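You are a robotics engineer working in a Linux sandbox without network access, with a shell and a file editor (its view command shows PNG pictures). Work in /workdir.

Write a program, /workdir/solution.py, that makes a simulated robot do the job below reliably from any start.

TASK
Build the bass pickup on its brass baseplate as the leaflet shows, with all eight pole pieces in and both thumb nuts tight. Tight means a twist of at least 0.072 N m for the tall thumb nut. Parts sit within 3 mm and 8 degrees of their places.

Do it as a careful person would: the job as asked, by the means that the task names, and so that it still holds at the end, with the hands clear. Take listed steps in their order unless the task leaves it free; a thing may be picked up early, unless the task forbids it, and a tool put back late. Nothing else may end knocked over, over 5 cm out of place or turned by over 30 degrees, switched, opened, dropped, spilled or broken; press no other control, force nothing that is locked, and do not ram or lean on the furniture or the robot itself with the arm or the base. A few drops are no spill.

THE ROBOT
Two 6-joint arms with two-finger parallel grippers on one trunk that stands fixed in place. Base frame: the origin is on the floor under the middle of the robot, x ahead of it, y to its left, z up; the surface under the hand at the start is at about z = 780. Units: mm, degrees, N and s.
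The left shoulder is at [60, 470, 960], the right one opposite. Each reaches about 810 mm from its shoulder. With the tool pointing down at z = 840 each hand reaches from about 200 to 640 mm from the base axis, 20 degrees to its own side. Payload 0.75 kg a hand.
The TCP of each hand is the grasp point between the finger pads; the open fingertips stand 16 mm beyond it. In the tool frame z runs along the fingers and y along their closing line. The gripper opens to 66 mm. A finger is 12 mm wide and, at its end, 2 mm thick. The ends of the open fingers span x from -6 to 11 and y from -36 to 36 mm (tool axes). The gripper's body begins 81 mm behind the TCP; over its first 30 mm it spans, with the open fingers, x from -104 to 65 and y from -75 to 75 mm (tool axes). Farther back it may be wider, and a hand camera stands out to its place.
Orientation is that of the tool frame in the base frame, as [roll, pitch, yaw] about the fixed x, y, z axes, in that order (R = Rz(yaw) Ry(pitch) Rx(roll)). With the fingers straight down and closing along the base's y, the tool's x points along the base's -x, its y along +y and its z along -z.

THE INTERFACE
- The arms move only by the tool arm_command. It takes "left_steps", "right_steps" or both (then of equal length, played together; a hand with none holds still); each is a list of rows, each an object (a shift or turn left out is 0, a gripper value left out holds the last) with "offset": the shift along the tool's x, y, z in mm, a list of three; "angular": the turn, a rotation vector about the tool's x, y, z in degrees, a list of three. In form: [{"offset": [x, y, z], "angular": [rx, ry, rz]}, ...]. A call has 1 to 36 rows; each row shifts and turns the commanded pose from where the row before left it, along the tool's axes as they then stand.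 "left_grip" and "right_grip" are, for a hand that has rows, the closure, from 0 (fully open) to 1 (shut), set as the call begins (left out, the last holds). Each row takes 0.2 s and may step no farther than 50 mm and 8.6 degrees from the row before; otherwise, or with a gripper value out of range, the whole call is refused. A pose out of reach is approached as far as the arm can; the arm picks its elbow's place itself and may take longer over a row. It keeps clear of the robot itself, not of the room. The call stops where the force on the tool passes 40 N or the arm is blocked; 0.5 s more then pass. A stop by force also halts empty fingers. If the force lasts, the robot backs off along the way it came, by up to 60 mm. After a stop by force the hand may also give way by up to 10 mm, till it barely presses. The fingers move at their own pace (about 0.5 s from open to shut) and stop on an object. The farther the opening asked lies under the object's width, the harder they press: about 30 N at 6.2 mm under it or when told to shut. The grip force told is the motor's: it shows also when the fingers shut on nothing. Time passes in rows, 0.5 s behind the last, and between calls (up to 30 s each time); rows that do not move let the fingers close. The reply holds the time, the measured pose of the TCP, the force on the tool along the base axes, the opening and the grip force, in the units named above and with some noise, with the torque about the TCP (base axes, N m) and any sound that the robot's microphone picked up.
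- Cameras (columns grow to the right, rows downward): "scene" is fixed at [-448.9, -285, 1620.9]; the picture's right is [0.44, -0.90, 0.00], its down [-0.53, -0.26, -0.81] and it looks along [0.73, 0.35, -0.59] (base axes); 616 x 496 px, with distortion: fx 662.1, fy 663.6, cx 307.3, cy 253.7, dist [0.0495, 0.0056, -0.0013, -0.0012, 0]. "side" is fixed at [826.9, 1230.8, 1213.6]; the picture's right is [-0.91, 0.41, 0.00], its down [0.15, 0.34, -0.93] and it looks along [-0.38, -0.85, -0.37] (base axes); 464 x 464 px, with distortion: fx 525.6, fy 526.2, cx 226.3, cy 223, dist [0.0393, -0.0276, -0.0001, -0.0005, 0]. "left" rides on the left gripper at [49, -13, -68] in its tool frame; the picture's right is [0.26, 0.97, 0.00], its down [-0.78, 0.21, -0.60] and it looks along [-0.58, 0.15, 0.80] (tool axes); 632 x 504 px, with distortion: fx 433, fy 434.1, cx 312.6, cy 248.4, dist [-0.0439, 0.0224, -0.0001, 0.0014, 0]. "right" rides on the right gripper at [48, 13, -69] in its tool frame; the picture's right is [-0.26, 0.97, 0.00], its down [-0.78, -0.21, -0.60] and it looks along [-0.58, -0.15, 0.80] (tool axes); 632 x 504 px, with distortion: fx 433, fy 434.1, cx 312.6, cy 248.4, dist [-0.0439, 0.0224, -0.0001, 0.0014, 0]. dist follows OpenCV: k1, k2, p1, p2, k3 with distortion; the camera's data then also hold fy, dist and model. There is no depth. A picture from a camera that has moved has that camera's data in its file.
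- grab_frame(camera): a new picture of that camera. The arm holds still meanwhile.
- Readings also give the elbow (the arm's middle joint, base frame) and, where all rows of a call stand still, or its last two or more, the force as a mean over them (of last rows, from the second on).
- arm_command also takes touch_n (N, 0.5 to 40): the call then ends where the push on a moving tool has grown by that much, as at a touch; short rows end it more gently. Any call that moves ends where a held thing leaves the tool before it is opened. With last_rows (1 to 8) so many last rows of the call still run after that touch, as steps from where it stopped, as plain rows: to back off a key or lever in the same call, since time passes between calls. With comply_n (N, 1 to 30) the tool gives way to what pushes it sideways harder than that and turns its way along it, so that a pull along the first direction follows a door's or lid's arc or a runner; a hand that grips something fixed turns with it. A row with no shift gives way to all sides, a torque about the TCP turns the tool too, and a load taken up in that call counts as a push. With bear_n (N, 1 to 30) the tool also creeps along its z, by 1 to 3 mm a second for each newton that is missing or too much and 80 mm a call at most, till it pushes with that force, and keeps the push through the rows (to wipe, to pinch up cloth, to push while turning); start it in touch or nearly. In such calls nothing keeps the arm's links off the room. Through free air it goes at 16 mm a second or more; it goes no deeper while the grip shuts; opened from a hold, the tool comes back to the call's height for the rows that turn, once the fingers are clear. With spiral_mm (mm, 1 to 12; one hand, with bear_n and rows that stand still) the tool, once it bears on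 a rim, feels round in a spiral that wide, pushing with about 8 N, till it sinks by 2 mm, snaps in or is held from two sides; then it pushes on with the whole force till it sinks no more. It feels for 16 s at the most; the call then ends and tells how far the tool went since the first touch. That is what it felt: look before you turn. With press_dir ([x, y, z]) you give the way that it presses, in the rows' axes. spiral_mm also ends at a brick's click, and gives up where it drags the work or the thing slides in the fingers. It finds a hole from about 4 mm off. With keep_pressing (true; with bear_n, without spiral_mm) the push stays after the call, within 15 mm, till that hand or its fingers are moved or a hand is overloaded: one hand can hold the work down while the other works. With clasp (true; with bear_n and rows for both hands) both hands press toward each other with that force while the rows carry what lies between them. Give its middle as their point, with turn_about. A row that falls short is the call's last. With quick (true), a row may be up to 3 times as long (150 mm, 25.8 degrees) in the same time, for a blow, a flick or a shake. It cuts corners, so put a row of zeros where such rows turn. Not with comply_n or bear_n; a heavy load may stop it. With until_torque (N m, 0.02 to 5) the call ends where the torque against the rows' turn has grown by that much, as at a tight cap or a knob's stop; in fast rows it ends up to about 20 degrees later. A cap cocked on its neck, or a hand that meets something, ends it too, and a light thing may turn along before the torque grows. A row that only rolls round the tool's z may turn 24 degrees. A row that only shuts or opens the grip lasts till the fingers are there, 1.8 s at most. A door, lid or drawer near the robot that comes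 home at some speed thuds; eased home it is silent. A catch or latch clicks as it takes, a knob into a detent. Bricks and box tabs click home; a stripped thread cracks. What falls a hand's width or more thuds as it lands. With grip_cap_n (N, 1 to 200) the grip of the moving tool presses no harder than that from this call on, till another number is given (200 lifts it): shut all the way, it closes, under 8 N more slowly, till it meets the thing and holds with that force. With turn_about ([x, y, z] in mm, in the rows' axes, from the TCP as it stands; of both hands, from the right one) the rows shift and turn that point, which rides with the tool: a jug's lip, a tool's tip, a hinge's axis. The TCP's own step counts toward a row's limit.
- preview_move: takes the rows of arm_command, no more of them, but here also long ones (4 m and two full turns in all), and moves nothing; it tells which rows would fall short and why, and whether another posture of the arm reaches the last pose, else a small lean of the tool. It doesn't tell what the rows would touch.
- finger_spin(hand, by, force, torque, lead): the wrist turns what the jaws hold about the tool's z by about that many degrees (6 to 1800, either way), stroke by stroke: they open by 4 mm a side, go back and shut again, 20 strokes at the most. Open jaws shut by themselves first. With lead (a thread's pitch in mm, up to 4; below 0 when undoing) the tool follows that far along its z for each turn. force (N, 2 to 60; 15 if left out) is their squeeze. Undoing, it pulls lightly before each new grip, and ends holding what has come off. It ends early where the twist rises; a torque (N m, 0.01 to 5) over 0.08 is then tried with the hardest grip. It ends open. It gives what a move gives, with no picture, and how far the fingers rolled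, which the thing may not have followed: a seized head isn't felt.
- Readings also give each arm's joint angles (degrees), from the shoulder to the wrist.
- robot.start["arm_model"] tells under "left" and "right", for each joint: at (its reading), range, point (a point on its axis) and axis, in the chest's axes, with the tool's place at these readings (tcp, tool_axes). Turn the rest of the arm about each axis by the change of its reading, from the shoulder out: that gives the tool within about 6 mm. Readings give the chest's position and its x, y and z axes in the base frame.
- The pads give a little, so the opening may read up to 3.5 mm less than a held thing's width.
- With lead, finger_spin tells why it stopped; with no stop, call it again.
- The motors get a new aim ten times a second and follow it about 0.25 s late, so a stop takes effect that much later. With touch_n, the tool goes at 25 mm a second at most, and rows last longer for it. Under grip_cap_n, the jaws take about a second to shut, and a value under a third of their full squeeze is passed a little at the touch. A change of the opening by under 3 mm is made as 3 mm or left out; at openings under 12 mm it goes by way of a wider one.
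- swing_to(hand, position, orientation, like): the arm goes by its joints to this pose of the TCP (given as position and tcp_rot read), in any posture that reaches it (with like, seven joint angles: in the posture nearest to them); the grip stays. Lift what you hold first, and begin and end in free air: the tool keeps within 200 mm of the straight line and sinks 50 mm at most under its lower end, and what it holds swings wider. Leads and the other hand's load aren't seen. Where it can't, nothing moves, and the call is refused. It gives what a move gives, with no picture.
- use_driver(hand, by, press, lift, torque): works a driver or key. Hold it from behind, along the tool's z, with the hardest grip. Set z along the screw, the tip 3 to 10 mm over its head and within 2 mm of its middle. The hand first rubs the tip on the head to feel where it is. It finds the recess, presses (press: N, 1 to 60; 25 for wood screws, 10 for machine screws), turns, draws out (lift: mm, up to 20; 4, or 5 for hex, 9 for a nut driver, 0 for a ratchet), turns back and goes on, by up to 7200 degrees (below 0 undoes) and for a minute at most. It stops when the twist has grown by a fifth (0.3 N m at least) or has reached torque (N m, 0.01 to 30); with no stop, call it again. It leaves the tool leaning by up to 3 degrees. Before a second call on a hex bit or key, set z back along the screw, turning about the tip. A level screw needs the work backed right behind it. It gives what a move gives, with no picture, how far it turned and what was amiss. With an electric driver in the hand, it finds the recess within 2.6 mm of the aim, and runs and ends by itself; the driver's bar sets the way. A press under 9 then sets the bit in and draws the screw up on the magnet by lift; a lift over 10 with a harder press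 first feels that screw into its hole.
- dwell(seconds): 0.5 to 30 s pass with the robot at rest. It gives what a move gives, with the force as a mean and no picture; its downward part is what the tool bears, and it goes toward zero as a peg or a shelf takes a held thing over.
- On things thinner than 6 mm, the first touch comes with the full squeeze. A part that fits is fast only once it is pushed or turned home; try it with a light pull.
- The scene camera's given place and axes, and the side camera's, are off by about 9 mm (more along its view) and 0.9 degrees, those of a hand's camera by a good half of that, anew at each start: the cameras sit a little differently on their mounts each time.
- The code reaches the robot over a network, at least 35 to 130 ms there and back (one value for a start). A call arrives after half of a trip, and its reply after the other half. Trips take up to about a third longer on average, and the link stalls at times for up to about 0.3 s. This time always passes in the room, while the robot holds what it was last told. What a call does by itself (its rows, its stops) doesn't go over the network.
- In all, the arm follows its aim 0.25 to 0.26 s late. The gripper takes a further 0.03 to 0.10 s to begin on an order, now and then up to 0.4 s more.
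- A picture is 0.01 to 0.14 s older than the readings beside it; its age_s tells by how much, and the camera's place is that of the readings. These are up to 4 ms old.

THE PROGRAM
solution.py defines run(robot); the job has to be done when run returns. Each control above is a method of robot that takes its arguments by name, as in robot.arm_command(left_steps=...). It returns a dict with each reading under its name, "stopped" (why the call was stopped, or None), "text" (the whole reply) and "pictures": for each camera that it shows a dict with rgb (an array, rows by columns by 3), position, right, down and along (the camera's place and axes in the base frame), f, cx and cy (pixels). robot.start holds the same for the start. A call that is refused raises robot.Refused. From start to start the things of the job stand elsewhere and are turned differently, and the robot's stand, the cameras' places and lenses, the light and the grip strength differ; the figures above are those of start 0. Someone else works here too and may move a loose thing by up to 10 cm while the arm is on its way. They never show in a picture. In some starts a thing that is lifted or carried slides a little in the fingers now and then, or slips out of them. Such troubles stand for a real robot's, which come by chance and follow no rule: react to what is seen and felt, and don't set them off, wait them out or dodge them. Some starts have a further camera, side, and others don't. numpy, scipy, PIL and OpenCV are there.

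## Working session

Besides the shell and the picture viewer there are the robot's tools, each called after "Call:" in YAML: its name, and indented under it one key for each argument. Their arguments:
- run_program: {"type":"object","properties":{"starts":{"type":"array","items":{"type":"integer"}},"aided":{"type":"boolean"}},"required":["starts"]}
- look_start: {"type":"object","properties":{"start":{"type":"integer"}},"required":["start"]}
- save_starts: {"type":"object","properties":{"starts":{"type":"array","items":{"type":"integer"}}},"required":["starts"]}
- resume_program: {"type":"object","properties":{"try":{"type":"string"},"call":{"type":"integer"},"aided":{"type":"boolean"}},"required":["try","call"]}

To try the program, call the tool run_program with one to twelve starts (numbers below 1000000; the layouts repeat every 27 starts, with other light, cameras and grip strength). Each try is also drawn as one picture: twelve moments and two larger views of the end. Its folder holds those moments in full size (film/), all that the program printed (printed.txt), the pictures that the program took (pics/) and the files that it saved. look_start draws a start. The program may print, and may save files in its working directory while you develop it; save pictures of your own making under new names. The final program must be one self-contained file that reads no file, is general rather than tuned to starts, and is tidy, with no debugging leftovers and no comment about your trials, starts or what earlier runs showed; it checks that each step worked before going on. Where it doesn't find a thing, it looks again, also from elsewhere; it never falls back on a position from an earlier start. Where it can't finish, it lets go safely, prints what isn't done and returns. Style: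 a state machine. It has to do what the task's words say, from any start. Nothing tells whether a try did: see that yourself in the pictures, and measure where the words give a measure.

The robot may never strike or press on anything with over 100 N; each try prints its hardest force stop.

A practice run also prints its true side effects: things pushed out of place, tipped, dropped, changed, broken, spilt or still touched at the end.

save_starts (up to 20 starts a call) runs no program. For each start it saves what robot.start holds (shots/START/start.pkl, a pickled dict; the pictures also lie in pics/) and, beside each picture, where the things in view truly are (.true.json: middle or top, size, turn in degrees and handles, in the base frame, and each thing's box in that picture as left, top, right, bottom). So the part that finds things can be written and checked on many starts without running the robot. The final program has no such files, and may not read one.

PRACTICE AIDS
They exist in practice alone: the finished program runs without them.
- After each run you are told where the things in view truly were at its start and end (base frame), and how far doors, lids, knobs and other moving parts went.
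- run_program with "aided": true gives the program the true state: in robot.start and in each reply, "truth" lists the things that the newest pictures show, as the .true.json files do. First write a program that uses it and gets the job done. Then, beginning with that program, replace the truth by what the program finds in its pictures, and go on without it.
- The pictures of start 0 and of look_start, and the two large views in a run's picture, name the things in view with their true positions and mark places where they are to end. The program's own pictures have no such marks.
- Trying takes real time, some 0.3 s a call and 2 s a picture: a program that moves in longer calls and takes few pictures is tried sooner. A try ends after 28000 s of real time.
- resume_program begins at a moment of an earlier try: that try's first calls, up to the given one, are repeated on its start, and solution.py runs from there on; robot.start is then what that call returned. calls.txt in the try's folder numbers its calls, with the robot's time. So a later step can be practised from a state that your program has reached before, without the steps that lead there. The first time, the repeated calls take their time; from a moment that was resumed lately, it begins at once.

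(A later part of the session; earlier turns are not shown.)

```bash
cd /workdir; cat src/4_arm.py src/5_room.py
```

```text
# ---------------------------------------------------------------- arms

ELBOW, FOREARM, TOOL = np.array([59.55, 0.0, 300.0]), 300.0, 199.7
LOWEST, HIGHEST = np.array([-150, -95, 27, -165, 12, -170]), np.array([150, 66, 170, 165, 121, 170])
DOWN = np.diag([-1.0, 1.0, -1.0])

# The joints' softness: masses (kg) at elbow, wrist and tool; degrees of sag and of play, fixed and per N m.
MASSES = np.array([0.819, 0.828, 0.343])
SAG, PLAY, PLAY_UNDER_LOAD = np.array([[0, 0.165, 0.11, 1.1, 0.85, 0], [0.2, 0, 0, 0.13, 0.17, 0.17], [0, 0.115, 0.11, 0, 0, 0]])

# What calibration finds, and how large it usually is: the joints' zeros, the place of the
# shoulder relative to the bench, the place of the camera on the hand.
ERROR_SIZES = np.array([0.7, 0.7, 0.7, 2, 2, 2, 20, 20, 4, 0.4, 0.4, 0.7, 3.5, 3.5, 3.5, 0.8, 0.8, 0.8])
UNMODELLED = np.diag(np.repeat([0.25, 0.06], 3) ** 2)


def links(q):
    """Elbow, wrist and tool pose in the shoulder's frame."""
    upper = turn(Z, q[..., 0]) @ turn(Y, q[..., 1])
    fore = upper @ turn(Y, q[..., 2] - 90)
    hand = fore @ turn(X, q[..., 3]) @ turn(Y, q[..., 4]) @ turn(X, q[..., 5]) @ turn(Y, 90)
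    elbow = upper @ ELBOW
    wrist = elbow + FOREARM * fore[..., 0]
    return elbow, wrist, pose(hand, wrist + TOOL * hand[..., 2])


def forward(q):
    return links(q)[2]


def backward(T):
    """Joint angles for tool poses in the shoulder's frame, elbow up; nan where there are none."""
    x, y, z = np.moveaxis(T[..., :3, 3] - TOOL * T[..., :3, 2], -1, 0)
    upper, bend, span = np.linalg.norm(ELBOW), np.arctan2(ELBOW[0], ELBOW[2]), np.sqrt(x * x + y * y + z * z)
    with np.errstate(invalid="ignore"):
        rise = np.arctan2(z, np.hypot(x, y)) + np.arccos((upper ** 2 + span ** 2 - FOREARM ** 2) / (2 * upper * span))
        fold = np.arccos((span ** 2 - upper ** 2 - FOREARM ** 2) / (2 * upper * FOREARM))
    waist, shoulder, elbow = np.degrees([np.arctan2(y, x), np.pi / 2 - rise - bend, fold + bend])
    M = turn(Y, 90 - shoulder - elbow) @ turn(Z, -waist) @ T[..., :3, :3] @ turn(Y, -90)
    wrist = np.degrees([np.arctan2(M[..., 1, 0], -M[..., 2, 0]), np.arccos(np.clip(M[..., 0, 0], -1, 1)),
                        np.arctan2(M[..., 0, 1], M[..., 0, 2])])
    return np.stack([waist, shoulder, elbow, *wrist], -1)


def within_limits(q, margin=0.0):
    return ((q >= LOWEST + margin) & (q <= HIGHEST - margin)).all(-1)


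def line(A, B, n):
    """n poses evenly spaced from A to B."""
    return np.array([nudge(A, part * difference(A, B)) for part in np.linspace(0, 1, n)])


def slopes(poses, x):
    """How the poses made by a function of x change with each element of x."""
    here = poses(x)
    return np.stack([difference(here, poses(x + step)) for step in 1e-3 * np.eye(len(x))], -1) * 1e3


def lag(q, ways):
    """How far weight and friction leave the joints from their commands when they move these ways (1, 0 or -1)."""
    elbow, wrist, tool = links(np.vstack([q, q + 0.01 * np.eye(6)]))
    energy = np.c_[elbow[:, 2], wrist[:, 2], tool[:, 2, 3]] @ MASSES * 9.81e-3
    torque = (energy[0] - energy[1:]) / np.radians(0.01)
    return SAG * torque - ways * (PLAY + PLAY_UNDER_LOAD * np.abs(torque))


class Arm:
    """One arm: its calibration against the bench, and moves that allow for its joints' friction."""

    def __init__(self, robot, hand, origin):
        self.robot, self.hand, self.origin = robot, hand, origin
        self.side = {"left": -1, "right": 1}[hand]
        self.signs = np.array([self.side, 1, 1, self.side, 1, self.side])
        self.shoulder = shift(60, -470 * self.side, 960)
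        along = unit(np.array([-48, -12.8 * self.side, 66.8]))
        right = unit(np.cross(along, Z))
        self.nominal_mount = pose(np.c_[right, np.cross(along, right), along], (48, 12.8 * self.side, -69.1))
        self.errors, self.covariance, self.sightings = np.zeros(18), np.diag(ERROR_SIZES ** 2), []
        self.trim, self.aim = np.eye(4), None
        self.first_view = View(robot.start["pictures"][hand])
        self.read(robot.start)

    def read(self, reply):
        """Takes the joint angles from a reply, refined by the tool pose that it tells."""
        def reading(name):
            return np.array(reply[f"{self.hand}_{name}"], float)

        q = reading("joint angles")[[0, 1, 3, 4, 5, 6]] * self.signs
        told = pose(Rotation.from_euler("xyz", reading("tcp_rot"), degrees=True).as_matrix(), reading("position"))
        weights = np.repeat([0.3, 0.9], 3)
        system = np.vstack([slopes(forward, q) * weights[:, None], np.eye(6)])
        miss = np.r_[difference(self.shoulder @ forward(q), told) * weights, np.zeros(6)]
        self.q = q + np.linalg.lstsq(system, miss, rcond=None)[0]
        self.gap, self.reply = float(reading("finger_gap")), reply

    # Where the arm truly is.

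    def base(self, errors=None):
        errors = self.errors if errors is None else errors
        return nudge(shift(*-self.origin) @ self.shoulder, errors[6:12])

    @property
    def mount(self):
        return nudge(self.nominal_mount, self.errors[12:])

    def tool(self, q=None):
        return self.trim @ self.base() @ forward((self.q if q is None else q) + self.errors[:6])

    def joints(self, T):
        return backward(inverse(self.trim @ self.base()) @ T) - self.errors[:6]

    def cameras(self, q, errors):
        """Poses of the camera in the bench frame or, where q is nan, on the tool."""
        tools = self.base(errors) @ forward(np.nan_to_num(q) + errors[:6])
        return np.where(np.isnan(q[..., :1, None]), np.eye(4), tools) @ nudge(self.nominal_mount, errors[12:])

    def doubt(self, q):
        """Covariance of the camera's pose."""
        J = slopes(lambda errors: self.cameras(q, errors), self.errors)
        return J @ self.covariance @ J.T + UNMODELLED

    def calibrate(self):
        q, seen, weights = map(np.array, zip(*self.sightings))
        prior = np.diag(ERROR_SIZES ** -2.0)
        for damping in (1e-4, 0.01, 0.05):
            miss, J = difference(self.cameras(q, self.errors), seen), slopes(lambda e: self.cameras(q, e), self.errors)
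            trust = 1 / (1 + damping * np.einsum("ni,nij,nj->n", miss, weights, miss))
            weighted = np.swapaxes(J, 1, 2) @ weights * trust[:, None, None]
            self.covariance = np.linalg.inv(prior + (weighted @ J).sum(0))
            self.errors = self.errors + self.covariance @ ((weighted @ miss[..., None]).sum(0)[:, 0] - prior @ self.errors)

    def locate(self, view, shape, others=()):
        """Sets a view's pose from the calibration and a fixed shape that it shows; gives the sighting, if any."""
        view.T, view.mount, doubt = self.cameras(view.q, self.errors), self.mount, self.doubt(view.q)
        margin = 1 + 2 * np.sqrt(self.covariance.diagonal()[12:15].max())
        trace = view.trace(shape, np.eye(4), others, margin=margin)
        if len(trace) < 20:
            return None
        levers = view.leverage(trace, view.eye)
        reach = 3 * np.sqrt(((levers @ doubt) * levers).sum(1).mean())
        guesses = [np.eye(4)] + (bench_guesses(view, 2 * int(min(reach, 100) / 2 + 5)) if reach > 9 and shape is BENCH else [])
        reaches = [r for r in (16, 10, 6) if r < 1.5 * reach] + [4, 2.5, 2]
        prior = np.linalg.inv(doubt)
        fit = max((fit_pose([view], shape, T, prior, reaches, others, np.eye(4), view.eye, margin) for T in guesses),
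                  key=lambda f: f.merit)
        view.share = fit.share  #dev
        if fit.share < 0.5 or fit.met < 20:
            return None
        expected, view.T = view.T, inverse(fit.T) @ view.T
        information = fit.information + 1e-3 * prior
        alone = nudge(view.T, np.linalg.solve(information, prior @ difference(expected, view.T)))
        return view.q, alone, np.linalg.inv(np.linalg.inv(information) + UNMODELLED)

    def foresee(self, q):
        """A view with the pose that the camera would have at these joint angles, the fingers open."""
        view = copy.copy(self.first_view)
        view.T, view.mount, view.fingers = self.cameras(q, self.errors), self.mount, OPEN_FINGERS
        return view

    def look(self, others=()):
        """Takes a picture, and learns from it where the arm is."""
        view = View(self.robot.grab_frame(camera=self.hand)["pictures"][self.hand])
        view.q, view.arm, view.fingers = self.q, self, finger_hulls(self.gap)
        sighting = self.locate(view, BENCH, others)
        if sighting:
            self.sightings.append(sighting)
            self.calibrate()
        view.mount, self.trim = self.mount, view.T @ inverse(self.cameras(self.q, self.errors))
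        note("view", view, sighting is not None)  #dev
        return view

    def find_fingers(self, views):
        """Learns where the camera is on the hand from pictures that all show the open fingers."""
        view = copy.copy(views[0])
        view.image = np.percentile([v.image for v in views], 70, axis=0).astype(np.float32)
        view.q, view.fingers = np.full(6, np.nan), []
        sighting = self.locate(view, finger_shape(FULL_GAP))
        if sighting:
            self.sightings.append(sighting)
            self.calibrate()
        return sighting is not None

    # Moves. The aim is the commanded pose in the shoulder's frame, or None after a stop.

    def send(self, aims, gap=None, **options):
        """Plays commanded poses, a row each or more where they lie far apart. Tells whether all were played."""
        poses = [self.aim]
        for aim in aims:
            step = difference(poses[-1], aim)
            parts = int(max(np.linalg.norm(step[:3]) / 48, np.linalg.norm(step[3:]) / 8.4)) + 1
            poses.extend(line(poses[-1], aim, parts + 1)[1:])
        steps = difference(np.eye(4), inverse(poses[:-1]) @ poses[1:])
        rows = [{"offset": step[:3].tolist(), "angular": step[3:].tolist()} for step in steps]
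        if gap is not None:
            options[f"{self.hand}_grip"] = float(np.clip(1 - gap / FULL_GAP, 0, 1))
        for first in range(0, len(rows), 36):
            self.read(self.robot.arm_command(**{f"{self.hand}_steps": rows[first:first + 36]}, **options))
            if self.reply["stopped"]:
                note("stopped", self.reply["stopped"])  #dev
                self.aim = None
                return False
        self.aim = poses[-1]
        note("sent", self)  #dev
        return True

    def take_aim(self):
        """The aim; if it is not known, the arm is first told to stay where it is."""
        if self.aim is None:
            q = self.q - lag(self.q, np.zeros(6))
            T = self.shoulder @ forward(q)
            self.read(self.robot.swing_to(hand=self.hand, position=T[:3, 3].tolist(),
                                          orientation=Rotation.from_matrix(T[:3, :3]).as_euler("xyz", degrees=True).tolist(),
                                          like=np.insert(q * self.signs, 2, 0).tolist()))
            self.aim = forward(q)
        return self.aim

    def follow(self, path, pace=40.0, **options):
        """Goes through closely spaced joint angles at about pace mm a row, easing in and out."""
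        behind = np.nan_to_num(self.q - backward(self.take_aim()))
        poses = forward(path)
        steps = difference(poses[:-1], poses[1:])
        lengths = np.maximum(np.linalg.norm(steps[:, :3], axis=1) / pace, np.linalg.norm(steps[:, 3:], axis=1) / min(7.8, pace / 2))
        gone = np.r_[0, np.cumsum(lengths + 1e-6)]
        strides = np.r_[0.5, np.ones(int(np.ceil(max(gone[-1] - 1.3, 0)))), 0.55, 0.25]
        knots = np.stack([np.interp(np.cumsum(strides) / strides.sum() * gone[-1], gone, column) for column in path.T], 1)
        ways, before, commands = np.zeros(6), self.q, []
        for knot in knots:
            moving = np.abs(knot - before) > 0.03
            ways, before = np.where(moving, np.sign(knot - before), ways), np.where(moving, knot, before)
            if not commands:
                commands.append(self.q - 0.8 * lag(self.q, ways) - 0.2 * behind)
            commands.append(knot - lag(knot, ways))
        if not self.send(forward(np.array(commands)), **options):
            raise Setback(f"the {self.hand} arm was stopped on its way")
        note("move", self, path[-1], ways, pace)  #dev

    def straight(self, T, pace=12.0, **options):
        path = self.joints(line(self.tool(), T, 12))
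        if not np.isfinite(path).all():
            raise Setback(f"the {self.hand} arm cannot reach along its way")
        self.follow(path, pace, **options)

    def glide(self, shifts, **options):
        """Shifts the aim by each of these vectors (bench axes, from where it is) without turning it."""
        aim = self.take_aim()
        return self.send(pose(aim[:3, :3], aim[:3, 3] + np.array(shifts) @ self.base()[:3, :3]), **options)

    def settle(self, T, way, tolerance, point=PINCH, twist=1.5, tries=5):
        """Brings a point of the tool to where it is at pose T, with every joint ready to go on along way.

        Friction makes small corrections unreliable, but a run-up that is repeated ends alike each
        time, so each run-up is shifted by what the last one missed.
        """
        handle = shift(*point)
        across = unit(np.cross(Z, T[:3, 3] - self.base()[:3, 3]))
        aside = -6 * across * (1 if across @ way > -0.02 else -1)
        for attempt in range(tries):
            miss = difference(self.tool() @ handle, T @ handle)
            if np.linalg.norm(miss[3:]) > twist / 2 and attempt < tries - 2:
                turned = np.r_[0, 0, 0, miss[3:] @ self.base()[:3, :3]]
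                self.send([nudge(shift(*-8 * way @ self.base()[:3, :3]) @ self.take_aim() @ handle, turned) @ inverse(handle)])
                miss[:3] += 8 * way
            self.glide(miss[:3] + np.array([-20 * way, -20 * way + aside, -11 * way, -5 * way, -1.5 * way, 0 * way]))
            miss = difference(self.tool() @ handle, T @ handle)
            note("settle", miss)  #dev
            along = miss[:3] @ way
            if np.linalg.norm(miss[:3] - along * way) < tolerance and abs(along) < 1 and np.linalg.norm(miss[3:]) < twist:
                return True
        return False

    def grip(self, gap, **options):
        self.glide([np.zeros(3)], gap=gap, **options)

# ---------------------------------------------------------------- keeping clear

def box(x0, x1, y0, y1, z0, z1):
    return Hull([(x, y, z) for x in (x0, x1) for y in (y0, y1) for z in (z0, z1)])


def wedge(side, y0, y1):
    return Hull([(x, y, z) for x, z in side for y in (y0, y1)])


# The furniture round the bench: table, flight case, guitar, leaflet and its stand, valves, plug.
FURNITURE = Shape(1.0)
FURNITURE.hulls = [
    box(-180, 700, -900, 900, 700, TABLE_Z), box(127.5, 700, -149, 900, 700, 877.5), box(165, 700, -75, 900, 700, 938),
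    wedge([(-142, 780), (-12, 1055), (62, 1055), (-100, 780)], 299, 800), wedge([(-100, 780), (40, 1020), (90, 780)], 360, 800),
    box(125, 180, -400, -345, 700, 872), box(136, 220, -275, -220, 700, 795)]
ZONE = (-168.0, 124.0, -304.0, 298.0)
SAFE = 12.0


def skin(corners, pitch):
    """Points over the faces of a solid with eight corners, listed like those of a box."""
    c = np.reshape(corners, (2, 2, 2, 3)).astype(float)
    ticks = [np.linspace(0, 1, 2 + int(np.linalg.norm(np.diff(c, axis=k), axis=-1).max() / pitch)) for k in range(3)]
    points = np.einsum("ia,jb,kc,abcd->ijkd", *[np.c_[1 - t, t] for t in ticks], c)
    outer = np.ones(points.shape[:3], bool)
    outer[1:-1, 1:-1, 1:-1] = False
    return points[outer]


def balls(points, radius):
    return np.c_[points, np.full(len(points), float(radius))]


def finger_balls():
    """One finger as balls (centre and radius), closer together near its tip."""
    tip, root = FINGER[:4] + np.outer([0, 1.3, 0, 1.3], Y), FINGER[4:]
    return np.vstack([balls(skin([tip + a * (root - tip), tip + b * (root - tip)], pitch), radius)
                      for a, b, pitch, radius in ((0, 0.1, 2.2, 0.3), (0.14, 0.3, 3.5, 0.5), (0.4, 1, 10, 3))] +
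                     [balls(skin(KNUCKLE, 20), 4)])


FINGER_BALLS = finger_balls()
BODY_BALLS = np.vstack([balls(skin(box(*extent).corners, pitch), radius) for extent, pitch, radius in (
    ((-23, 23, -75, 75, -120, -81), 14, 3), ((-104, -40, -23, 23, -140, -97), 14, 3),
    ((23, 64, -24, 24, -90, -59), 14, 3), ((-24, 24, -32, 32, -200, -120), 24, 6))])


def hand_balls(gap):
    finger = FINGER_BALLS + [0, gap / 2, 0, 0]
    return np.vstack([finger, finger * [1, -1, 1, 1], BODY_BALLS])


HAND_CORNERS = hand_balls(10)[ConvexHull(hand_balls(10)[:, :3]).vertices, :3]


def moved(T, cloud):
    return np.concatenate([carry(T, cloud[:, :3]), np.broadcast_to(cloud[:, 3:], T.shape[:-2] + (len(cloud), 1))], -1).reshape(-1, 4)


class Room:
    """The solids that a hand has to keep clear of."""

    def __init__(self, hulls):
        self.hulls = hulls
        self.low, self.high = np.array([h.low for h in hulls]), np.array([h.high for h in hulls])

    def clearance(self, cloud, enough=SAFE):
        """The smallest distance between the balls and the solids, up to enough."""
        low, high = cloud[:, :3] - cloud[:, 3:], cloud[:, :3] + cloud[:, 3:]
        for k in np.flatnonzero(((self.low < high.max(0) + enough) & (self.high > low.min(0) - enough)).all(1)):
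            near = cloud[low[:, 2] < self.high[k, 2] + enough]
            near = near[(np.abs(near[:, :2] - (self.low[k, :2] + self.high[k, :2]) / 2) - near[:, 3:]
                         < (self.high[k, :2] - self.low[k, :2]) / 2 + enough).all(1)]
            if len(near):
                enough = min(enough, (self.hulls[k].distance(near[:, :3]) - near[:, 3]).min())
        return enough

    def arm_clearance(self, arm, q, cloud, enough=SAFE):
        """The same for a forearm and for balls that ride on its tool, at one or more postures."""
        elbow, wrist, _ = links(np.atleast_2d(q) + arm.errors[:6])
        forearm = carry(arm.base(), np.linspace(elbow, wrist, 8).reshape(-1, 3))
        return self.clearance(np.vstack([moved(arm.tool(q), cloud), balls(forearm, 48)]), enough)

    def route(self, arm, goal, cloud, rng):
        """Joint angles from where the arm is to the goal, raised and bent as far as it takes to keep clear."""
        ends = np.array([arm.q, goal])
        needed = min(self.arm_clearance(arm, ends, cloud, 2 * SAFE) - 3, 2 * SAFE - 3)
        detours = [np.outer([rise, rise], -np.eye(6)[1]) for rise in (0, 2, 4, 7, 11, 16, 22, 30)]
        detours += [rng.normal(-np.eye(6)[1], [0.6, 0.6, 1, 1, 1, 0], (2, 6)) * size for size in np.linspace(4, 25, 120)]
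        for detour in detours:
            corners = [arm.q, *np.clip(ends + detour, np.minimum(LOWEST, ends), np.maximum(HIGHEST, ends)), goal]
            legs = [np.linspace(a, b, 2 + int(np.abs(b - a).max() / 3))[1:] for a, b in zip(corners, corners[1:])]
            if all(self.arm_clearance(arm, legs[k], cloud, needed) >= needed for k in (0, 2, 1)):
                return np.vstack([arm.q, *legs])
        raise Setback(f"the {arm.hand} arm has no free way")


def grid(region, pitch):
    x0, x1, y0, y1 = region
    x, y = np.meshgrid(*[np.linspace(a, b, 1 + int(round((b - a) / pitch))) for a, b in ((x0, x1), (y0, y1))])
    return np.c_[x.ravel(), y.ravel()]


def around(point, reach):
    """The part of the work zone near a point."""
    return (max(ZONE[0], point[0] - reach), min(ZONE[1], point[0] + reach),
            max(ZONE[2], point[1] - reach), min(ZONE[3], point[1] + reach))


def viewpoints(arms, room, region, distance, rng):
    """A few postures of the arms from which each spot of the region is seen twice.

    An arm that is not calibrated yet also gets postures that tell its errors apart.
    """
    size = max(region[1] - region[0], region[3] - region[2])
    spots = at_height(grid(region, np.clip(size / 8, 2, 20)), 800)
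    cloud, options = hand_balls(FULL_GAP), []
    for arm in arms:
        n = 3000
        R = turn(Z, rng.uniform(-180, 180, n)) @ DOWN @ turn(X, rng.uniform(-15, 15, n)) @ turn(Y, rng.uniform(-5, 35, n))
        aim = arm.mount[:3, 3] + np.outer(distance * rng.uniform(0.8, 1.15, n), arm.mount[:3, :3] @ unit(Z - 0.15 * Y))
        postures = arm.joints(pose(R, spots[rng.integers(len(spots), size=n)] - (R @ aim[..., None])[..., 0]))
        for q in postures[within_limits(postures, 6)][:160]:
            if room.arm_clearance(arm, q, cloud, 25) >= 25:
                view = arm.foresee(q)
                sharp = np.clip(2.6 - 1.4 * np.linalg.norm(spots - view.eye, axis=1) / distance, 0, 1)
                steep = np.clip((58 - angle(view.eye - spots, Z)) / 15, 0, 1)
                J = slopes(lambda errors: arm.cameras(q, errors), arm.errors) / np.repeat([1.0, 0.2], 3)[:, None]
                options.append((arm, q, view.sees(spots, [(FURNITURE, np.eye(4))], 3) * sharp * steep, J.T @ J))
    needs, known, chosen = np.full(len(spots), 2.0), {arm: np.linalg.inv(arm.covariance) for arm in arms}, []

    def gain(option):
        arm, _, seen, information = option
        learned = np.linalg.slogdet(known[arm] + information)[1] - np.linalg.slogdet(known[arm])[1]
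        return (np.minimum(needs, seen) * needs).mean() + 0.02 * max(learned - 4, 0)

    while options and len(chosen) < 16:
        best = max(range(len(options)), key=lambda k: gain(options[k]))
        if gain(options[best]) < 0.012:
            break
        arm, q, seen, information = options.pop(best)
        needs, known[arm] = np.maximum(needs - seen, 0), known[arm] + information
        chosen.append((arm, q))
    return chosen
```

```bash
cd /workdir; cat src/6_parts.py src/7_plan.py src/8_job.py
```

```text
# ---------------------------------------------------------------- parts and where they lie

UPRIGHT, ON_SIDE, ON_HEAD = np.eye(3), turn(X, 90), turn(X, 180)


def hold(rotation, point, width, cost, fits=True):
    """A way to hold a part: the tool's pose in the part's frame, with the fingertips at a point."""
    return pose(rotation @ DOWN, point - rotation @ DOWN @ PINCH), width, cost, fits


def flat_holds(width, lowest, offsets, cost=0.0, side=UPRIGHT):
    """Holds across two flat faces, the fingers reaching down to a height, upright or leaning along the faces."""
    return [hold(side @ turn(Y, lean), side @ [offset, 0, lowest + TIP_WIDTH / 2 * abs(np.sin(np.radians(lean)))], width,
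                 cost + (lean / 30) ** 2 + abs(offset) / 25, side is UPRIGHT)
            for lean in (0, -8, 8, -16, 16, -24, 24, -32, 32) for offset in offsets]


def side_holds(width, height):
    """Holds for a flat part that lies on its side."""
    return [(shift(z=height / 2) @ T, *rest) for T, *rest in flat_holds(height, max(width / 2 - 7, 0), [0], side=ON_SIDE)]


def round_holds(radius, height, grips, steepest):
    """Holds across a turned part at (angle to its axis, height, depth past the axis), and by its two ends."""
    across = [hold(turn(Y, sign * lean), np.array([-sign * max(past - TIP_WIDTH / 2 * abs(np.cos(np.radians(lean))), 0), 0, z]),
                   2 * radius, 0.6 * min(lean / 50, 1) + 0.4 * max(3 - past, 0), lean <= steepest)
              for lean, z, past in grips for sign in ((1, -1) if lean % 180 else (1,))]
    return across + [hold(ON_SIDE @ turn(Z, flip), np.array([0, 3, height / 2]), height, 1.5, False) for flip in (0, 180)]


class Kind:
    """A sort of part. Its frame has its origin in the middle of its underside when it is fitted.

    rests are the ways it can lie, each with the span of turns about the vertical that differ.
    It first meets the work at entry above its seat, and may be let go at up to drop above it.
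    """

    def __init__(self, name, shape, pitch, rests, holds, seats, entry, drop):
        self.name, self.shape, self.pitch, self.rests, self.entry, self.drop = name, shape, pitch, rests, entry, drop
        self.seats = [pose(turn(Z, 90), seat) for seat in seats]
        self.middle = Z * shape.corners[:, 2].max() / 2
        self.radius = np.linalg.norm(shape.corners - self.middle, axis=1).max()
        self.round = len(shape.patches) > 0
        self.balls = balls(np.unique(shape.table[:, :3] // 3, axis=0) * 3 + 1.5, 1.5)
        spins = turn(Z, np.arange(0, 360, 10 if self.round else 180))
        spins = np.vstack([spins, ON_HEAD @ spins]) if rests[-1][1] == 180 and self.round else spins
        self.symmetries = pose(spins, self.middle - spins @ self.middle)
        self.holds, self.widths, self.costs, self.fits = map(np.array, zip(*holds))

    def centre(self, T):
        return carry(T, self.middle[None])[..., 0, :]

    def nearest(self, T, other):
        """Of the poses that look the same as T, the one most like another."""
        poses = T @ self.symmetries
        T = poses[np.linalg.norm(difference(poses, other)[:, 3:], axis=1).argmin()]
        return pose(aligning(other[:3, 2], T[:3, 2]) @ other[:3, :3], T[:3, 3]) if self.round else T

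    def resting(self, rest, states):
        """Poses for states (x, y, turn, height of the ground), tilted where they overhang the board's edge."""
        corners = (self.shape.corners - self.middle) @ rest.T
        height = -corners[:, 2].min()
        foot = corners[corners[:, 2] < 0.3 - height]
        foot = foot[np.unique((foot[:, :2] @ circle(1, n=12).T).argmax(0))]
        R, centres = turn(Z, states[:, 2]), states[:, [0, 1, 3]] + height * Z
        beyond = np.maximum(states[:, [0, 0, 1, 1]] * [-1, 1, -1, 1] - np.multiply(BOARD, [-1, 1, -1, 1]), 0)
        out, over = np.array([-X, X, -Y, Y])[beyond.argmax(1)], beyond.max(1)
        extent = (np.einsum("ni,nij->nj", out, R) @ foot.T).max(1)
        leaning = np.flatnonzero((states[:, 3] == TABLE_Z) & (extent > np.maximum(over, 8)))
        tilts = np.arcsin(np.minimum((BOARD_Z - TABLE_Z) / (over + extent)[leaning], 0.7))
        tilt = Rotation.from_rotvec(np.cross(Z, out[leaning]) * tilts[:, None]).as_matrix()
        R[leaning] = tilt @ R[leaning]
        centres[leaning, 2] = BOARD_Z - over[leaning] * np.tan(tilts) + height / np.cos(tilts)
        return pose(R @ rest, centres - R @ rest @ self.middle)


MAGNET = Kind("magnet", magnet_shape(), 4, [(UPRIGHT, 180), (ON_SIDE, 180)],
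              flat_holds(12, 2.8, (0, -12, 12)) + side_holds(12, MAGNET_H),
              [(x, 0, PLATE_Z) for x in ROWS], entry=14, drop=1.5)
COIL = Kind("coil", coil_shape(), 5, [(UPRIGHT, 180), (ON_SIDE, 180)],
            flat_holds(22, 6, (0, -15, 15)) + flat_holds(22, 9.5, (0, -15, 15), 0.3) + side_holds(22, COIL_H),
            [(x, 0, PLATE_Z + MAGNET_H) for x in ROWS], entry=7, drop=4.5)
POLE = Kind("pole piece", pole_shape(), 3, [(UPRIGHT, 0), (ON_SIDE, 180)],
            round_holds(POLE_R, POLE_H, [(0, 12, 3.5), (10, 12.5, 3.5), (20, 13, 3.5), (30, 13, 3.5), (40, 13, 3.5), (45, 13, 3.5),
                                         (50, 13, 3.5), (55, 13, 3.5), (65, 11, 3.5), (78, 10, 3.5), (90, 10, 3.5), (90, 10, 1.5)], 55),
            [(x, y, PLATE_Z + MAGNET_H) for x in ROWS for y in HOLES], entry=13, drop=6)
COVER = Kind("cover", cover_shape(), 6, [(UPRIGHT, 180)], flat_holds(52, 10, (0, -15, 15)), [(0, 0, PLATE_Z)], entry=20, drop=0)
NUT = Kind("thumb nut", nut_shape(), 4, [(UPRIGHT, 0), (ON_HEAD, 0), (ON_SIDE, 360)],
           round_holds(NUT_R, NUT_H, [(0, 15, 5), (6, 15, 5), (12, 15, 5)] + [(lean, 13, 5) for lean in (
               25, 38, 44, 50, 56, 72, 90, 108, 124, 130, 136, 142, 160, 180)], 12),
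           [(0, y, PLATE_Z + EAR_H) for y in (-STUD_Y, STUD_Y)], entry=11, drop=11)
ORDER = (MAGNET, COIL, POLE, COVER, NUT)
GROUNDS = [(BOARD, BOARD_Z), (BLOCK, 799), ((-115, -40, 161, 209), 798), (FRAME, PLATE_Z + 1)]


class Part:
    """A part, its pose on the bench and, once it is fitted, its seat."""

    def __init__(self, kind, T):
        self.kind, self.T, self.seat = kind, T, None

    @property
    def centre(self):
        return self.kind.centre(self.T)

    def distance(self, point):
        return min(hull.distance(carry(inverse(self.T), point[None])[0]) for hull in self.kind.shape.hulls)

    def hulls(self):
        """Its solids on the bench, a little larger while it is loose."""
        return [Hull(carry(self.T, hull.corners), 1.5 * (self.seat is None)) for hull in self.kind.shape.hulls]


def occluders(parts):
    return [(FURNITURE, np.eye(4))] + [(part.kind.shape, part.T) for part in parts]


def level(T):
    """Whether one of the axes of a pose is vertical."""
    return np.abs(T[2, :3]).max() > np.cos(np.radians(2.5))


def fit_part(views, kind, T, parts, reaches, give=3.0):
    """Fits a resting part: free to slide and turn, and to rise and tilt only if it is not level."""
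    centre = kind.centre(T)
    prior = spread(np.eye(4), [give, give, 0.1 if level(T) else 0.3], [0.05, 0.05, 2] if level(T) else [0.7, 0.7, 2])
    views = [view for view in views if view.within(view.project(centre), -kind.radius * view.focal[0] / view.depth(centre))]
    near = [part for part in parts if np.linalg.norm(part.centre - centre) < part.kind.radius + kind.radius + 40]
    return fit_pose(views, kind.shape, T, prior, reaches, occluders(near) + [(BENCH, np.eye(4))], pivot=centre)


class Clues:
    """The edges of a picture that neither the bench nor a known part explains, without the lens's distortion."""

    def __init__(self, view, parts):
        self.view = copy.copy(view)
        self.K = np.array([[view.focal[0], 0, view.centre[0]], [0, view.focal[1], view.centre[1]], Z])
        self.view.image, self.view.lens = cv2.undistort(view.image, self.K, view.lens), np.zeros(5)
        view, self.edges = self.view, self.view.thin_edges()
        self.blind = view.silhouette(view.fingers, view.T @ inverse(view.mount), 3)
        self.blind[:3] = self.blind[-3:] = self.blind[:, :3] = self.blind[:, -3:] = True
        trace = view.trace(BENCH, np.eye(4), exact=False)
        along = trace.normals[:, ::-1] * [-1, 1] * (0.6 * trace.lengths * view.focal[0] / view.depth(trace.points))[:, None]
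        strokes = np.round(np.stack([trace.pixels - along, trace.pixels + along], 1)).astype(np.int32)
        for b in range(BINS):
            mask = cv2.polylines(np.zeros(self.edges.shape, np.uint8), list(strokes[(trace.bins() - b + 1) % BINS < 3]), False, 1, 3)
            self.edges[(mask > 0) & (self.edges == b)] = -1
        self.distances = np.array([np.minimum(8 * cv2.distanceTransform(
            ((self.edges < 0) | ((self.edges - b + 1) % BINS > 2)).astype(np.uint8), cv2.DIST_L2, 3), 254) for b in range(BINS)], np.uint8)
        grey = cv2.morphologyEx(np.exp(-((warm(view.image) - 0.025) / 0.06) ** 2), cv2.MORPH_OPEN, np.ones((3, 3)))
        self.gleam = cv2.morphologyEx(grey, cv2.MORPH_TOPHAT, np.ones((int(26 * view.focal[0] / (view.eye[2] - 810)) | 1,) * 2))
        self.explain(parts)

    def explain(self, parts):
        for part in parts:
            self.blind |= self.view.silhouette(part.kind.shape.hulls, part.T, 3)
        self.edges[self.blind], self.distances[:, self.blind] = -1, 255

    def shine(self, patches, poses):
        """For each pose, how much grey there is where steel would mirror the room, and how much there could be."""
        points, normals = carry(poses, patches[:, :3]), patches[:, 3:6] @ np.swapaxes(poses[:, :3, :3], 1, 2)
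        sight = unit(self.view.eye - points)
        facing = np.einsum("nsi,nsi->ns", sight, normals)
        skyward = np.clip(5 * (2 * facing * normals[..., 2] - sight[..., 2]), -0.4, 1)
        u, v = np.moveaxis(np.clip(self.view.project(points) + 0.5, 0, np.array(self.edges.shape[::-1]) - 1).astype(int), -1, 0)
        weights = skyward * np.maximum(facing, 0) * patches[:, 6] * ~self.blind[v, u]
        return np.array([(weights * self.gleam[v, u]).sum(1), np.maximum(weights, 0).sum(1)])

    def busy(self, points, radius):
        """How much edge there is round each point, in radii; nan where the point is not seen."""
        sums, pixels = cv2.integral((self.edges >= 0).astype(np.uint8)), self.view.project(points)
        size = radius * self.view.focal[0] / np.maximum(self.view.depth(points), 30)
        (u0, v0), (u1, v1) = (np.clip(pixels + s * size[:, None], 0, self.edges.shape[::-1]).astype(int).T for s in (-1, 1))
        u, v = np.clip(pixels, 0, np.array(self.edges.shape[::-1]) - 1).astype(int).T
        seen = self.view.within(pixels, -size[:, None] / 2) & (~self.blind[v, u] | (radius > 20))
        return np.where(seen, (sums[v1, u1] - sums[v0, u1] - sums[v1, u0] + sums[v0, u0]) / size, np.nan)

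    def support(self, rows, poses, tolerance):
        """For each pose, the samples that lie on an edge less a share of all that should."""
        eyes = np.einsum("ni,nij->nj", self.view.eye - poses[:, :3, 3], poses[:, :3, :3])
        M, rows = (self.K @ inverse(self.view.T)[:3] @ poses).astype(np.float32), rows.T.astype(np.float32)
        first, second = (eyes[:, None].astype(np.float32) @ rows[k:k + 3] > (rows[:3] * rows[k:k + 3]).sum(0) for k in (6, 9))
        shown = ((first != second) | (first & (rows[16] == 0)))[:, 0]
        (x, y, z), (dx, dy, dz) = np.swapaxes(M[..., :3] @ rows[:3] + M[..., 3:], 0, 1), np.swapaxes(M[..., :3] @ rows[3:6], 0, 1)
        z, (height, width) = np.maximum(z, 30), self.edges.shape
        u, v = x / z, y / z
        bins = (np.arctan2(dx - u * dz, v * dz - dy) * np.float32(BINS / np.pi) + (BINS + 0.5)).astype(np.int32) % BINS
        u, v = np.clip(u + 0.5, 0, width - 1).astype(np.int32), np.clip(v + 0.5, 0, height - 1).astype(np.int32)
        distance = self.distances.take((bins * height + v) * width + u)
        hits = np.maximum(0.6 - (distance / (8 + np.float32(8 * tolerance * self.K[0, 0]) / z)) ** 2, -0.4)
        return (hits * (shown & (distance < 255))) @ rows[15]


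def best_apart(states, scores, cell, each, count):
    """The best states, with no more than a few from each cell of the bench."""
    order = np.argsort(-scores)[:40 * count]
    taken, kept = {}, []
    for k, key in zip(order, map(tuple, states[order, :2] // cell)):
        taken[key] = taken.get(key, 0) + 1
        if taken[key] <= each and scores[k] > 0:
            kept.append(k)
    return kept[:count]


def guesses(clues, kind, region, parts, count):
    """The resting poses in a region that the unexplained edges support most, best first."""
    table, patches = map(np.random.default_rng(0).permutation, (kind.shape.table[kind.shape.table[:, 17] > 0], kind.shape.patches))

    def scores(rest, states, samples, tolerance):
        total = np.zeros(len(states))
        for batch in np.array_split(np.arange(len(states)), 1 + len(states) * samples // 60000):
            poses = kind.resting(rest, states[batch])
            for clue in clues:
                near = clue.view.within(clue.view.project(poses[:, :3, 3]), -kind.radius)
                if near.any():
                    total[batch[near]] += clue.support(table[:samples], poses[near], tolerance) * max(len(table) / samples, 1)
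                if near.any() and kind.round:
                    total[batch[near]] += [1, -0.4] @ clue.shine(patches[:samples], poses[near]) * max(len(patches) / samples, 1)
        return total

    plane = grid(region, kind.pitch)
    tops = [max(part.hulls(), key=lambda hull: hull.high[2]) for part in parts if part.seat is not None and not part.kind.round]
    grounds = GROUNDS + [(np.c_[top.low, top.high].ravel(), top.high[2]) for top in tops]
    spots = np.vstack([at_height(plane[~inside(BOARD, plane, -2)], TABLE_Z)] + [at_height(plane[inside(b, plane)], z) for b, z in grounds])
    busy = np.array([clue.busy(spots + kind.middle, kind.radius) for clue in clues])
    spots = spots[np.nansum(busy, 0) > 1.6 * np.isfinite(busy).sum(0)]
    found, turn_pitch = [], min(np.degrees(1.5 * kind.pitch / kind.radius), 20)
    for rest, span in kind.rests:
        turns = np.arange(0, max(span, 1), turn_pitch)
        states = np.insert(np.repeat(spots, len(turns), 0), 2, np.tile(turns, len(spots)), 1)
        moves = np.unique((np.indices((3, 3, 3, 1)).reshape(4, -1).T - 1) * [kind.pitch, kind.pitch, turn_pitch * bool(span), 0], axis=0)
        note("states", kind.name, len(spots), len(states))  #dev
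        if len(states) > 8000:
            states = states[np.argsort(-scores(rest, states, 50 if kind.round else 20, kind.pitch))[:8000]]
        states = states[best_apart(states, scores(rest, states, 130, 0.8 * kind.pitch), kind.radius, 6, 40 + 20 * count)]
        if len(states):
            for fraction in (0.5, 0.25):
                tried = states[:, None] + fraction * moves
                values = scores(rest, tried.reshape(-1, 4), 200, 0.8 * fraction * kind.pitch).reshape(len(states), -1)
                states, values = tried[np.arange(len(states)), values.argmax(1)], values.max(1)
            found += zip(values, kind.resting(rest, states))
    chosen = []
    for value, T in sorted(found, key=lambda f: -f[0]):
        rivals = [other for other in chosen if np.linalg.norm(kind.centre(T) - kind.centre(other)) < 12]
        if value > 0 and len(rivals) < 3 and all(angle(other[:3, 2], T[:3, 2]) > 30 for other in rivals):
            chosen.append(T)
    return chosen[:6 + 3 * count]


def find_parts(views, wanted, region, parts):
    """New parts in a region; wanted tells how many of each kind at the most."""
    clues, found = [Clues(view, parts) for view in views], []
    for kind in (COVER, COIL, MAGNET, NUT, POLE):
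        if not wanted.get(kind):
            continue
        rated, new = [], []
        for T in guesses(clues, kind, region, parts, wanted[kind]):
            fit = fit_part(views, kind, T, parts + found, (3, 2, 2) if kind.round else (6, 4, 2))
            grey, steel = sum(clue.shine(kind.shape.patches, fit.T[None])[:, 0] for clue in clues)
            sure = fit.share > 0.4 and steel > 20 and grey > 0.45 * steel if kind.round else fit.share > 0.68 and fit.seen > 60
            note("candidate", kind.name, kind.centre(fit.T), fit.T[:3, 2], fit.seen, fit.share, grey / (steel + 1e-6), steel)  #dev
            if sure:
                rated.append((fit.merit + grey - 0.4 * steel, Part(kind, fit.T)))
        for _, part in sorted(rated, key=lambda r: -r[0]):
            if len(new) < wanted[kind] and all(other.distance(part.centre) > 3 for other in parts + found + new):
                new.append(part)
        for clue in clues:
            clue.explain(new)
        found += new
    return found


# ---------------------------------------------------------------- planning

HOVER, STEP_COST, SWITCH_COST = 45.0, 4.0, 0.8
WAY_OUT = np.array([shift(z=-back) for back in (0, 5, 11, 20, 32, HOVER)])


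def strain(arm, tools):
    """How awkward it is for an arm to work at each of these poses; inf where it cannot."""
    q = arm.joints(np.array([tools, tools @ WAY_OUT[-1], shift(z=HOVER) @ tools]))
    cost = (np.maximum(50 - q[..., 2], 0) / 12) ** 2 + (np.maximum(30 - q[..., 4], 0) / 12) ** 2 + (q[..., 3] / 80) ** 2 + (q[..., 5] / 190) ** 4
    return np.where(within_limits(q, 2).all(0), cost.mean(0) + (angle(tools[:, :3, 2], -Z) / 60) ** 2, np.inf)


class Grip:
    """A pose of the tool at a part, the opening it comes or goes with, and how far the part has to drop."""

    def __init__(self, tool, width, opening, drop, cost):
        self.tool, self.width, self.opening, self.drop, self.cost = tool, width, opening, drop, cost


def clear_grip(room, arm, tool, width, drops=(0,)):
    """The lowest and widest grip at which the hand keeps clear, or None."""
    def clear(drop, margin):
        q = arm.joints(shift(z=drop) @ tool @ WAY_OUT)
        return np.isfinite(q).all() and room.arm_clearance(arm, q, hand_balls(min(width + 2 * margin, FULL_GAP)), 0.2) >= 0.2

    if not clear(drops[-1], 2.4):
        return None
    drop = next(drop for drop in drops if clear(drop, 2.4))
    margin, cost = next(((use, cost) for test, use, cost in ((8, 6, 0), (5, 3.5, 0.4)) if clear(drop, test)), (2, 1))
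    body = room.arm_clearance(arm, arm.joints(shift(z=drop) @ tool), BODY_BALLS, 8)
    return Grip(tool, width, min(width + 2 * margin, FULL_GAP), drop, cost + 0.2 * (drop - drops[0]) + (8 - body) / 6)


class Site:
    """A pose at which a part is taken or put, and what each hold of each arm costs there.

    The costs are lower bounds until a hold has been checked against the room.
    """

    def __init__(self, kind, T, room, arms, part=None, seat=None):
        self.kind, self.T, self.room, self.arms, self.part, self.seat = kind, T, room, arms, part, seat
        self.drops = (0,) if seat is None else (kind.drop,) if kind is NUT else np.linspace(0, kind.drop, 1 + int(kind.drop / 0.7))
        self.tools = T @ kind.symmetries @ kind.holds[:, None]
        lowest = (self.tools[..., 2, :3] @ HAND_CORNERS.T).min(-1) + self.tools[..., 2, 3]
        possible = (lowest > carry(T, kind.shape.corners)[:, 2].min() - 6) & (kind.fits | (seat is None))[:, None]
        self.strains = np.full((len(arms), *possible.shape), np.inf)
        for strains, arm in zip(self.strains, arms):
            strains[possible] = strain(arm, self.tools[possible])
        self.costs, self.grips = self.strains.min(2), {}

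    def check(self, a, h):
        strains, best, cost = self.strains[a, h], None, np.inf
        for s in np.argsort(strains):
            if strains[s] + 0.3 >= cost:
                break
            grip = clear_grip(self.room, self.arms[a], self.tools[h, s], self.kind.widths[h], self.drops)
            if grip and strains[s] + grip.cost < cost:
                best, cost = grip, strains[s] + grip.cost
        self.grips[a, h], self.costs[a, h] = best, cost


def staging_poses(kind, room, rests, count):
    """Free places on the board where a part can be put down to be taken anew."""
    rng, poses = np.random.default_rng(0), []
    spots = rng.permutation(grid((BOARD[0] + 20, BOARD[1] - 20, BOARD[2] + 20, BOARD[3] - 20), 10))
    for k, (x, y) in enumerate(spots):
        T = kind.resting(rests[len(poses) % len(rests)], np.array([[x, y, 47.0 * k, BOARD_Z]]))[0]
        footprint = np.unique(carry(T, kind.balls[:, :3])[:, :2] // 4, axis=0) * 4 + 2
        if inside(BOARD, footprint, -8).all() and room.clearance(balls(at_height(footprint, BOARD_Z + 12), 0), 11.9) >= 11.9 \
                and not any(inside(ground, footprint, 10).any() for ground, _ in GROUNDS[1:]):
            poses.append(T)
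        if len(poses) == count:
            break
    return poses


class Transfer:
    """One arm takes a part at one site and puts it at another."""

    def __init__(self, start, end, a, h, cost):
        self.part, self.arm, self.seat, self.target, self.cost = start.part, start.arms[a], end.seat, end.T, cost
        self.take, self.put = start.grips[a, h], end.grips[a, h]


def first_transfer(sources, stages, goals, active):
    """The first step of the cheapest chain of transfers from a source by way of stages to a goal, or None."""
    sites, ends = sources + stages + goals, len(sources) + len(stages)
    if not sources or not goals:
        return None
    extra = sources[0].kind.costs + STEP_COST + SWITCH_COST * np.array([[arm is not active] for arm in sources[0].arms])
    costs = np.array([(site.costs + extra / 2).ravel() for site in sites])
    edges = (costs[:, None] + costs).min(2)
    for _ in range(1500):
        to_go = np.r_[np.full(ends, np.inf), np.zeros(len(goals))]
        for _ in range(3):
            to_go[len(sources):ends] = (edges[len(sources):ends] + to_go).min(1, initial=np.inf)
        totals = (edges[:len(sources)] + to_go).min(1)
        if np.isinf(totals.min()):
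            return None
        chain, steps = [totals.argmin()], []
        while chain[-1] < ends:
            chain.append((edges[chain[-1]] + to_go).argmin())
            steps.append(np.unravel_index((costs[chain[-2]] + costs[chain[-1]]).argmin(), extra.shape))
        unchecked = [(k, step) for i, step in enumerate(steps) for k in chain[i:i + 2] if step not in sites[k].grips]
        if not unchecked:
            note("plan", len(steps), round(totals.min(), 1))  #dev
            return Transfer(sites[chain[0]], sites[chain[1]], *steps[0], totals.min())
        k, step = unchecked[0]
        sites[k].check(*step)
        costs[k] = (sites[k].costs + extra / 2).ravel()
        edges[k] = edges[:, k] = (costs[k] + costs).min(1)
    return None


def plan(kind, parts, room_without, arms, active):
    """The next transfer that brings a loose part of this kind nearer to a free seat, or None."""
    def sites(chosen):
        return [Site(kind, part.T, room_without(part), arms, part) for part in chosen]

    room, loose = room_without(None), [part for part in parts if part.kind is kind and part.seat is None]
    on_side = [part for part in loose if not kind.round and part.T[2, 2] < 0.5]
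    if on_side:
        tipped = [Site(kind, T, room, arms) for T in staging_poses(kind, room, [turn(X, 42)], 50)]
        return first_transfer(sites(on_side), [Site(kind, T, room, arms) for T in staging_poses(kind, room, [ON_SIDE], 30)], tipped, active)
    taken = [part.seat for part in parts if part.kind is kind]
    sources, goals = sites(loose), [Site(kind, T, room, arms, seat=k) for k, T in enumerate(kind.seats) if k not in taken]
    transfer = first_transfer(sources, [], goals, active)
    if transfer is None or transfer.cost > 3 * STEP_COST:
        rests = [UPRIGHT, ON_SIDE, ON_SIDE, ON_SIDE] if kind.round else [UPRIGHT]
        stages = [Site(kind, T, room, arms) for T in staging_poses(kind, room, rests, 100)]
        transfer = first_transfer(sources, stages, goals, active)
    return transfer

# ---------------------------------------------------------------- the job

class Job:
    def __init__(self, robot):
        self.robot, self.rng = robot, np.random.default_rng(1)
        origin, _ = find_bench([View(robot.start["pictures"][name]) for name in ("scene", "left", "right")])
        self.arms = [Arm(robot, hand, origin) for hand in ("left", "right")]
        self.platform = box(-700, 195 - origin[0], -900, 900, 700, 840)
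        self.active, self.parts = None, []

    def room(self):
        return Room(FURNITURE.hulls + BENCH.hulls + [self.platform])

    def travel(self, arm, q):
        if self.active not in (arm, None):
            self.park(self.active)
        self.active = arm
        if not arm.command_known:
            arm.resume_command()
        if not arm.follow(self.room().route(arm, q, hand_balls(arm.gap))):
            raise Setback(f"the {arm.hand} arm was stopped on its way")

    def park(self, arm):
        self.active = None
        q = backward(pose(DOWN, (210, 0, 150)))
        self.travel(arm, np.r_[q[:5], arm.q[5]])
        self.active = None

    def tour(self, region, distance):
        """Pictures of a region from several sides."""
        stops, views = viewpoints(self.arms, self.room(), region, distance, self.rng), []
        for arm in sorted(self.arms, key=lambda a: a is not self.active):
            left = [q for who, q in stops if who is arm]
            while left:
                if arm.sightings:
                    k = np.argmin([np.abs(q - arm.q).max() for q in left])
                else:
                    k = np.argmax([len(arm.foresee(q).trace(BENCH, np.eye(4))) for q in left])
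                self.travel(arm, left.pop(k))
                views.append(arm.look([(FURNITURE, np.eye(4))]))
        return views

    def survey(self):
        for arm in self.arms:
            arm.resume_command()
            arm.straight(shift(z=max(1110 - arm.tool()[2, 3], 1)) @ arm.tool(), 40)
        self.park(self.arms[1])
        views = self.tour(ZONE, 270)
        for arm in self.arms:
            print(arm.hand, arm.find_fingers([v for v in views if v.arm is arm]), arm.errors.round(2), np.sqrt(arm.covariance.diagonal()).round(2))
        for view in views:
            view.arm.locate(view, BENCH, [(FURNITURE, np.eye(4))])
        return views
```

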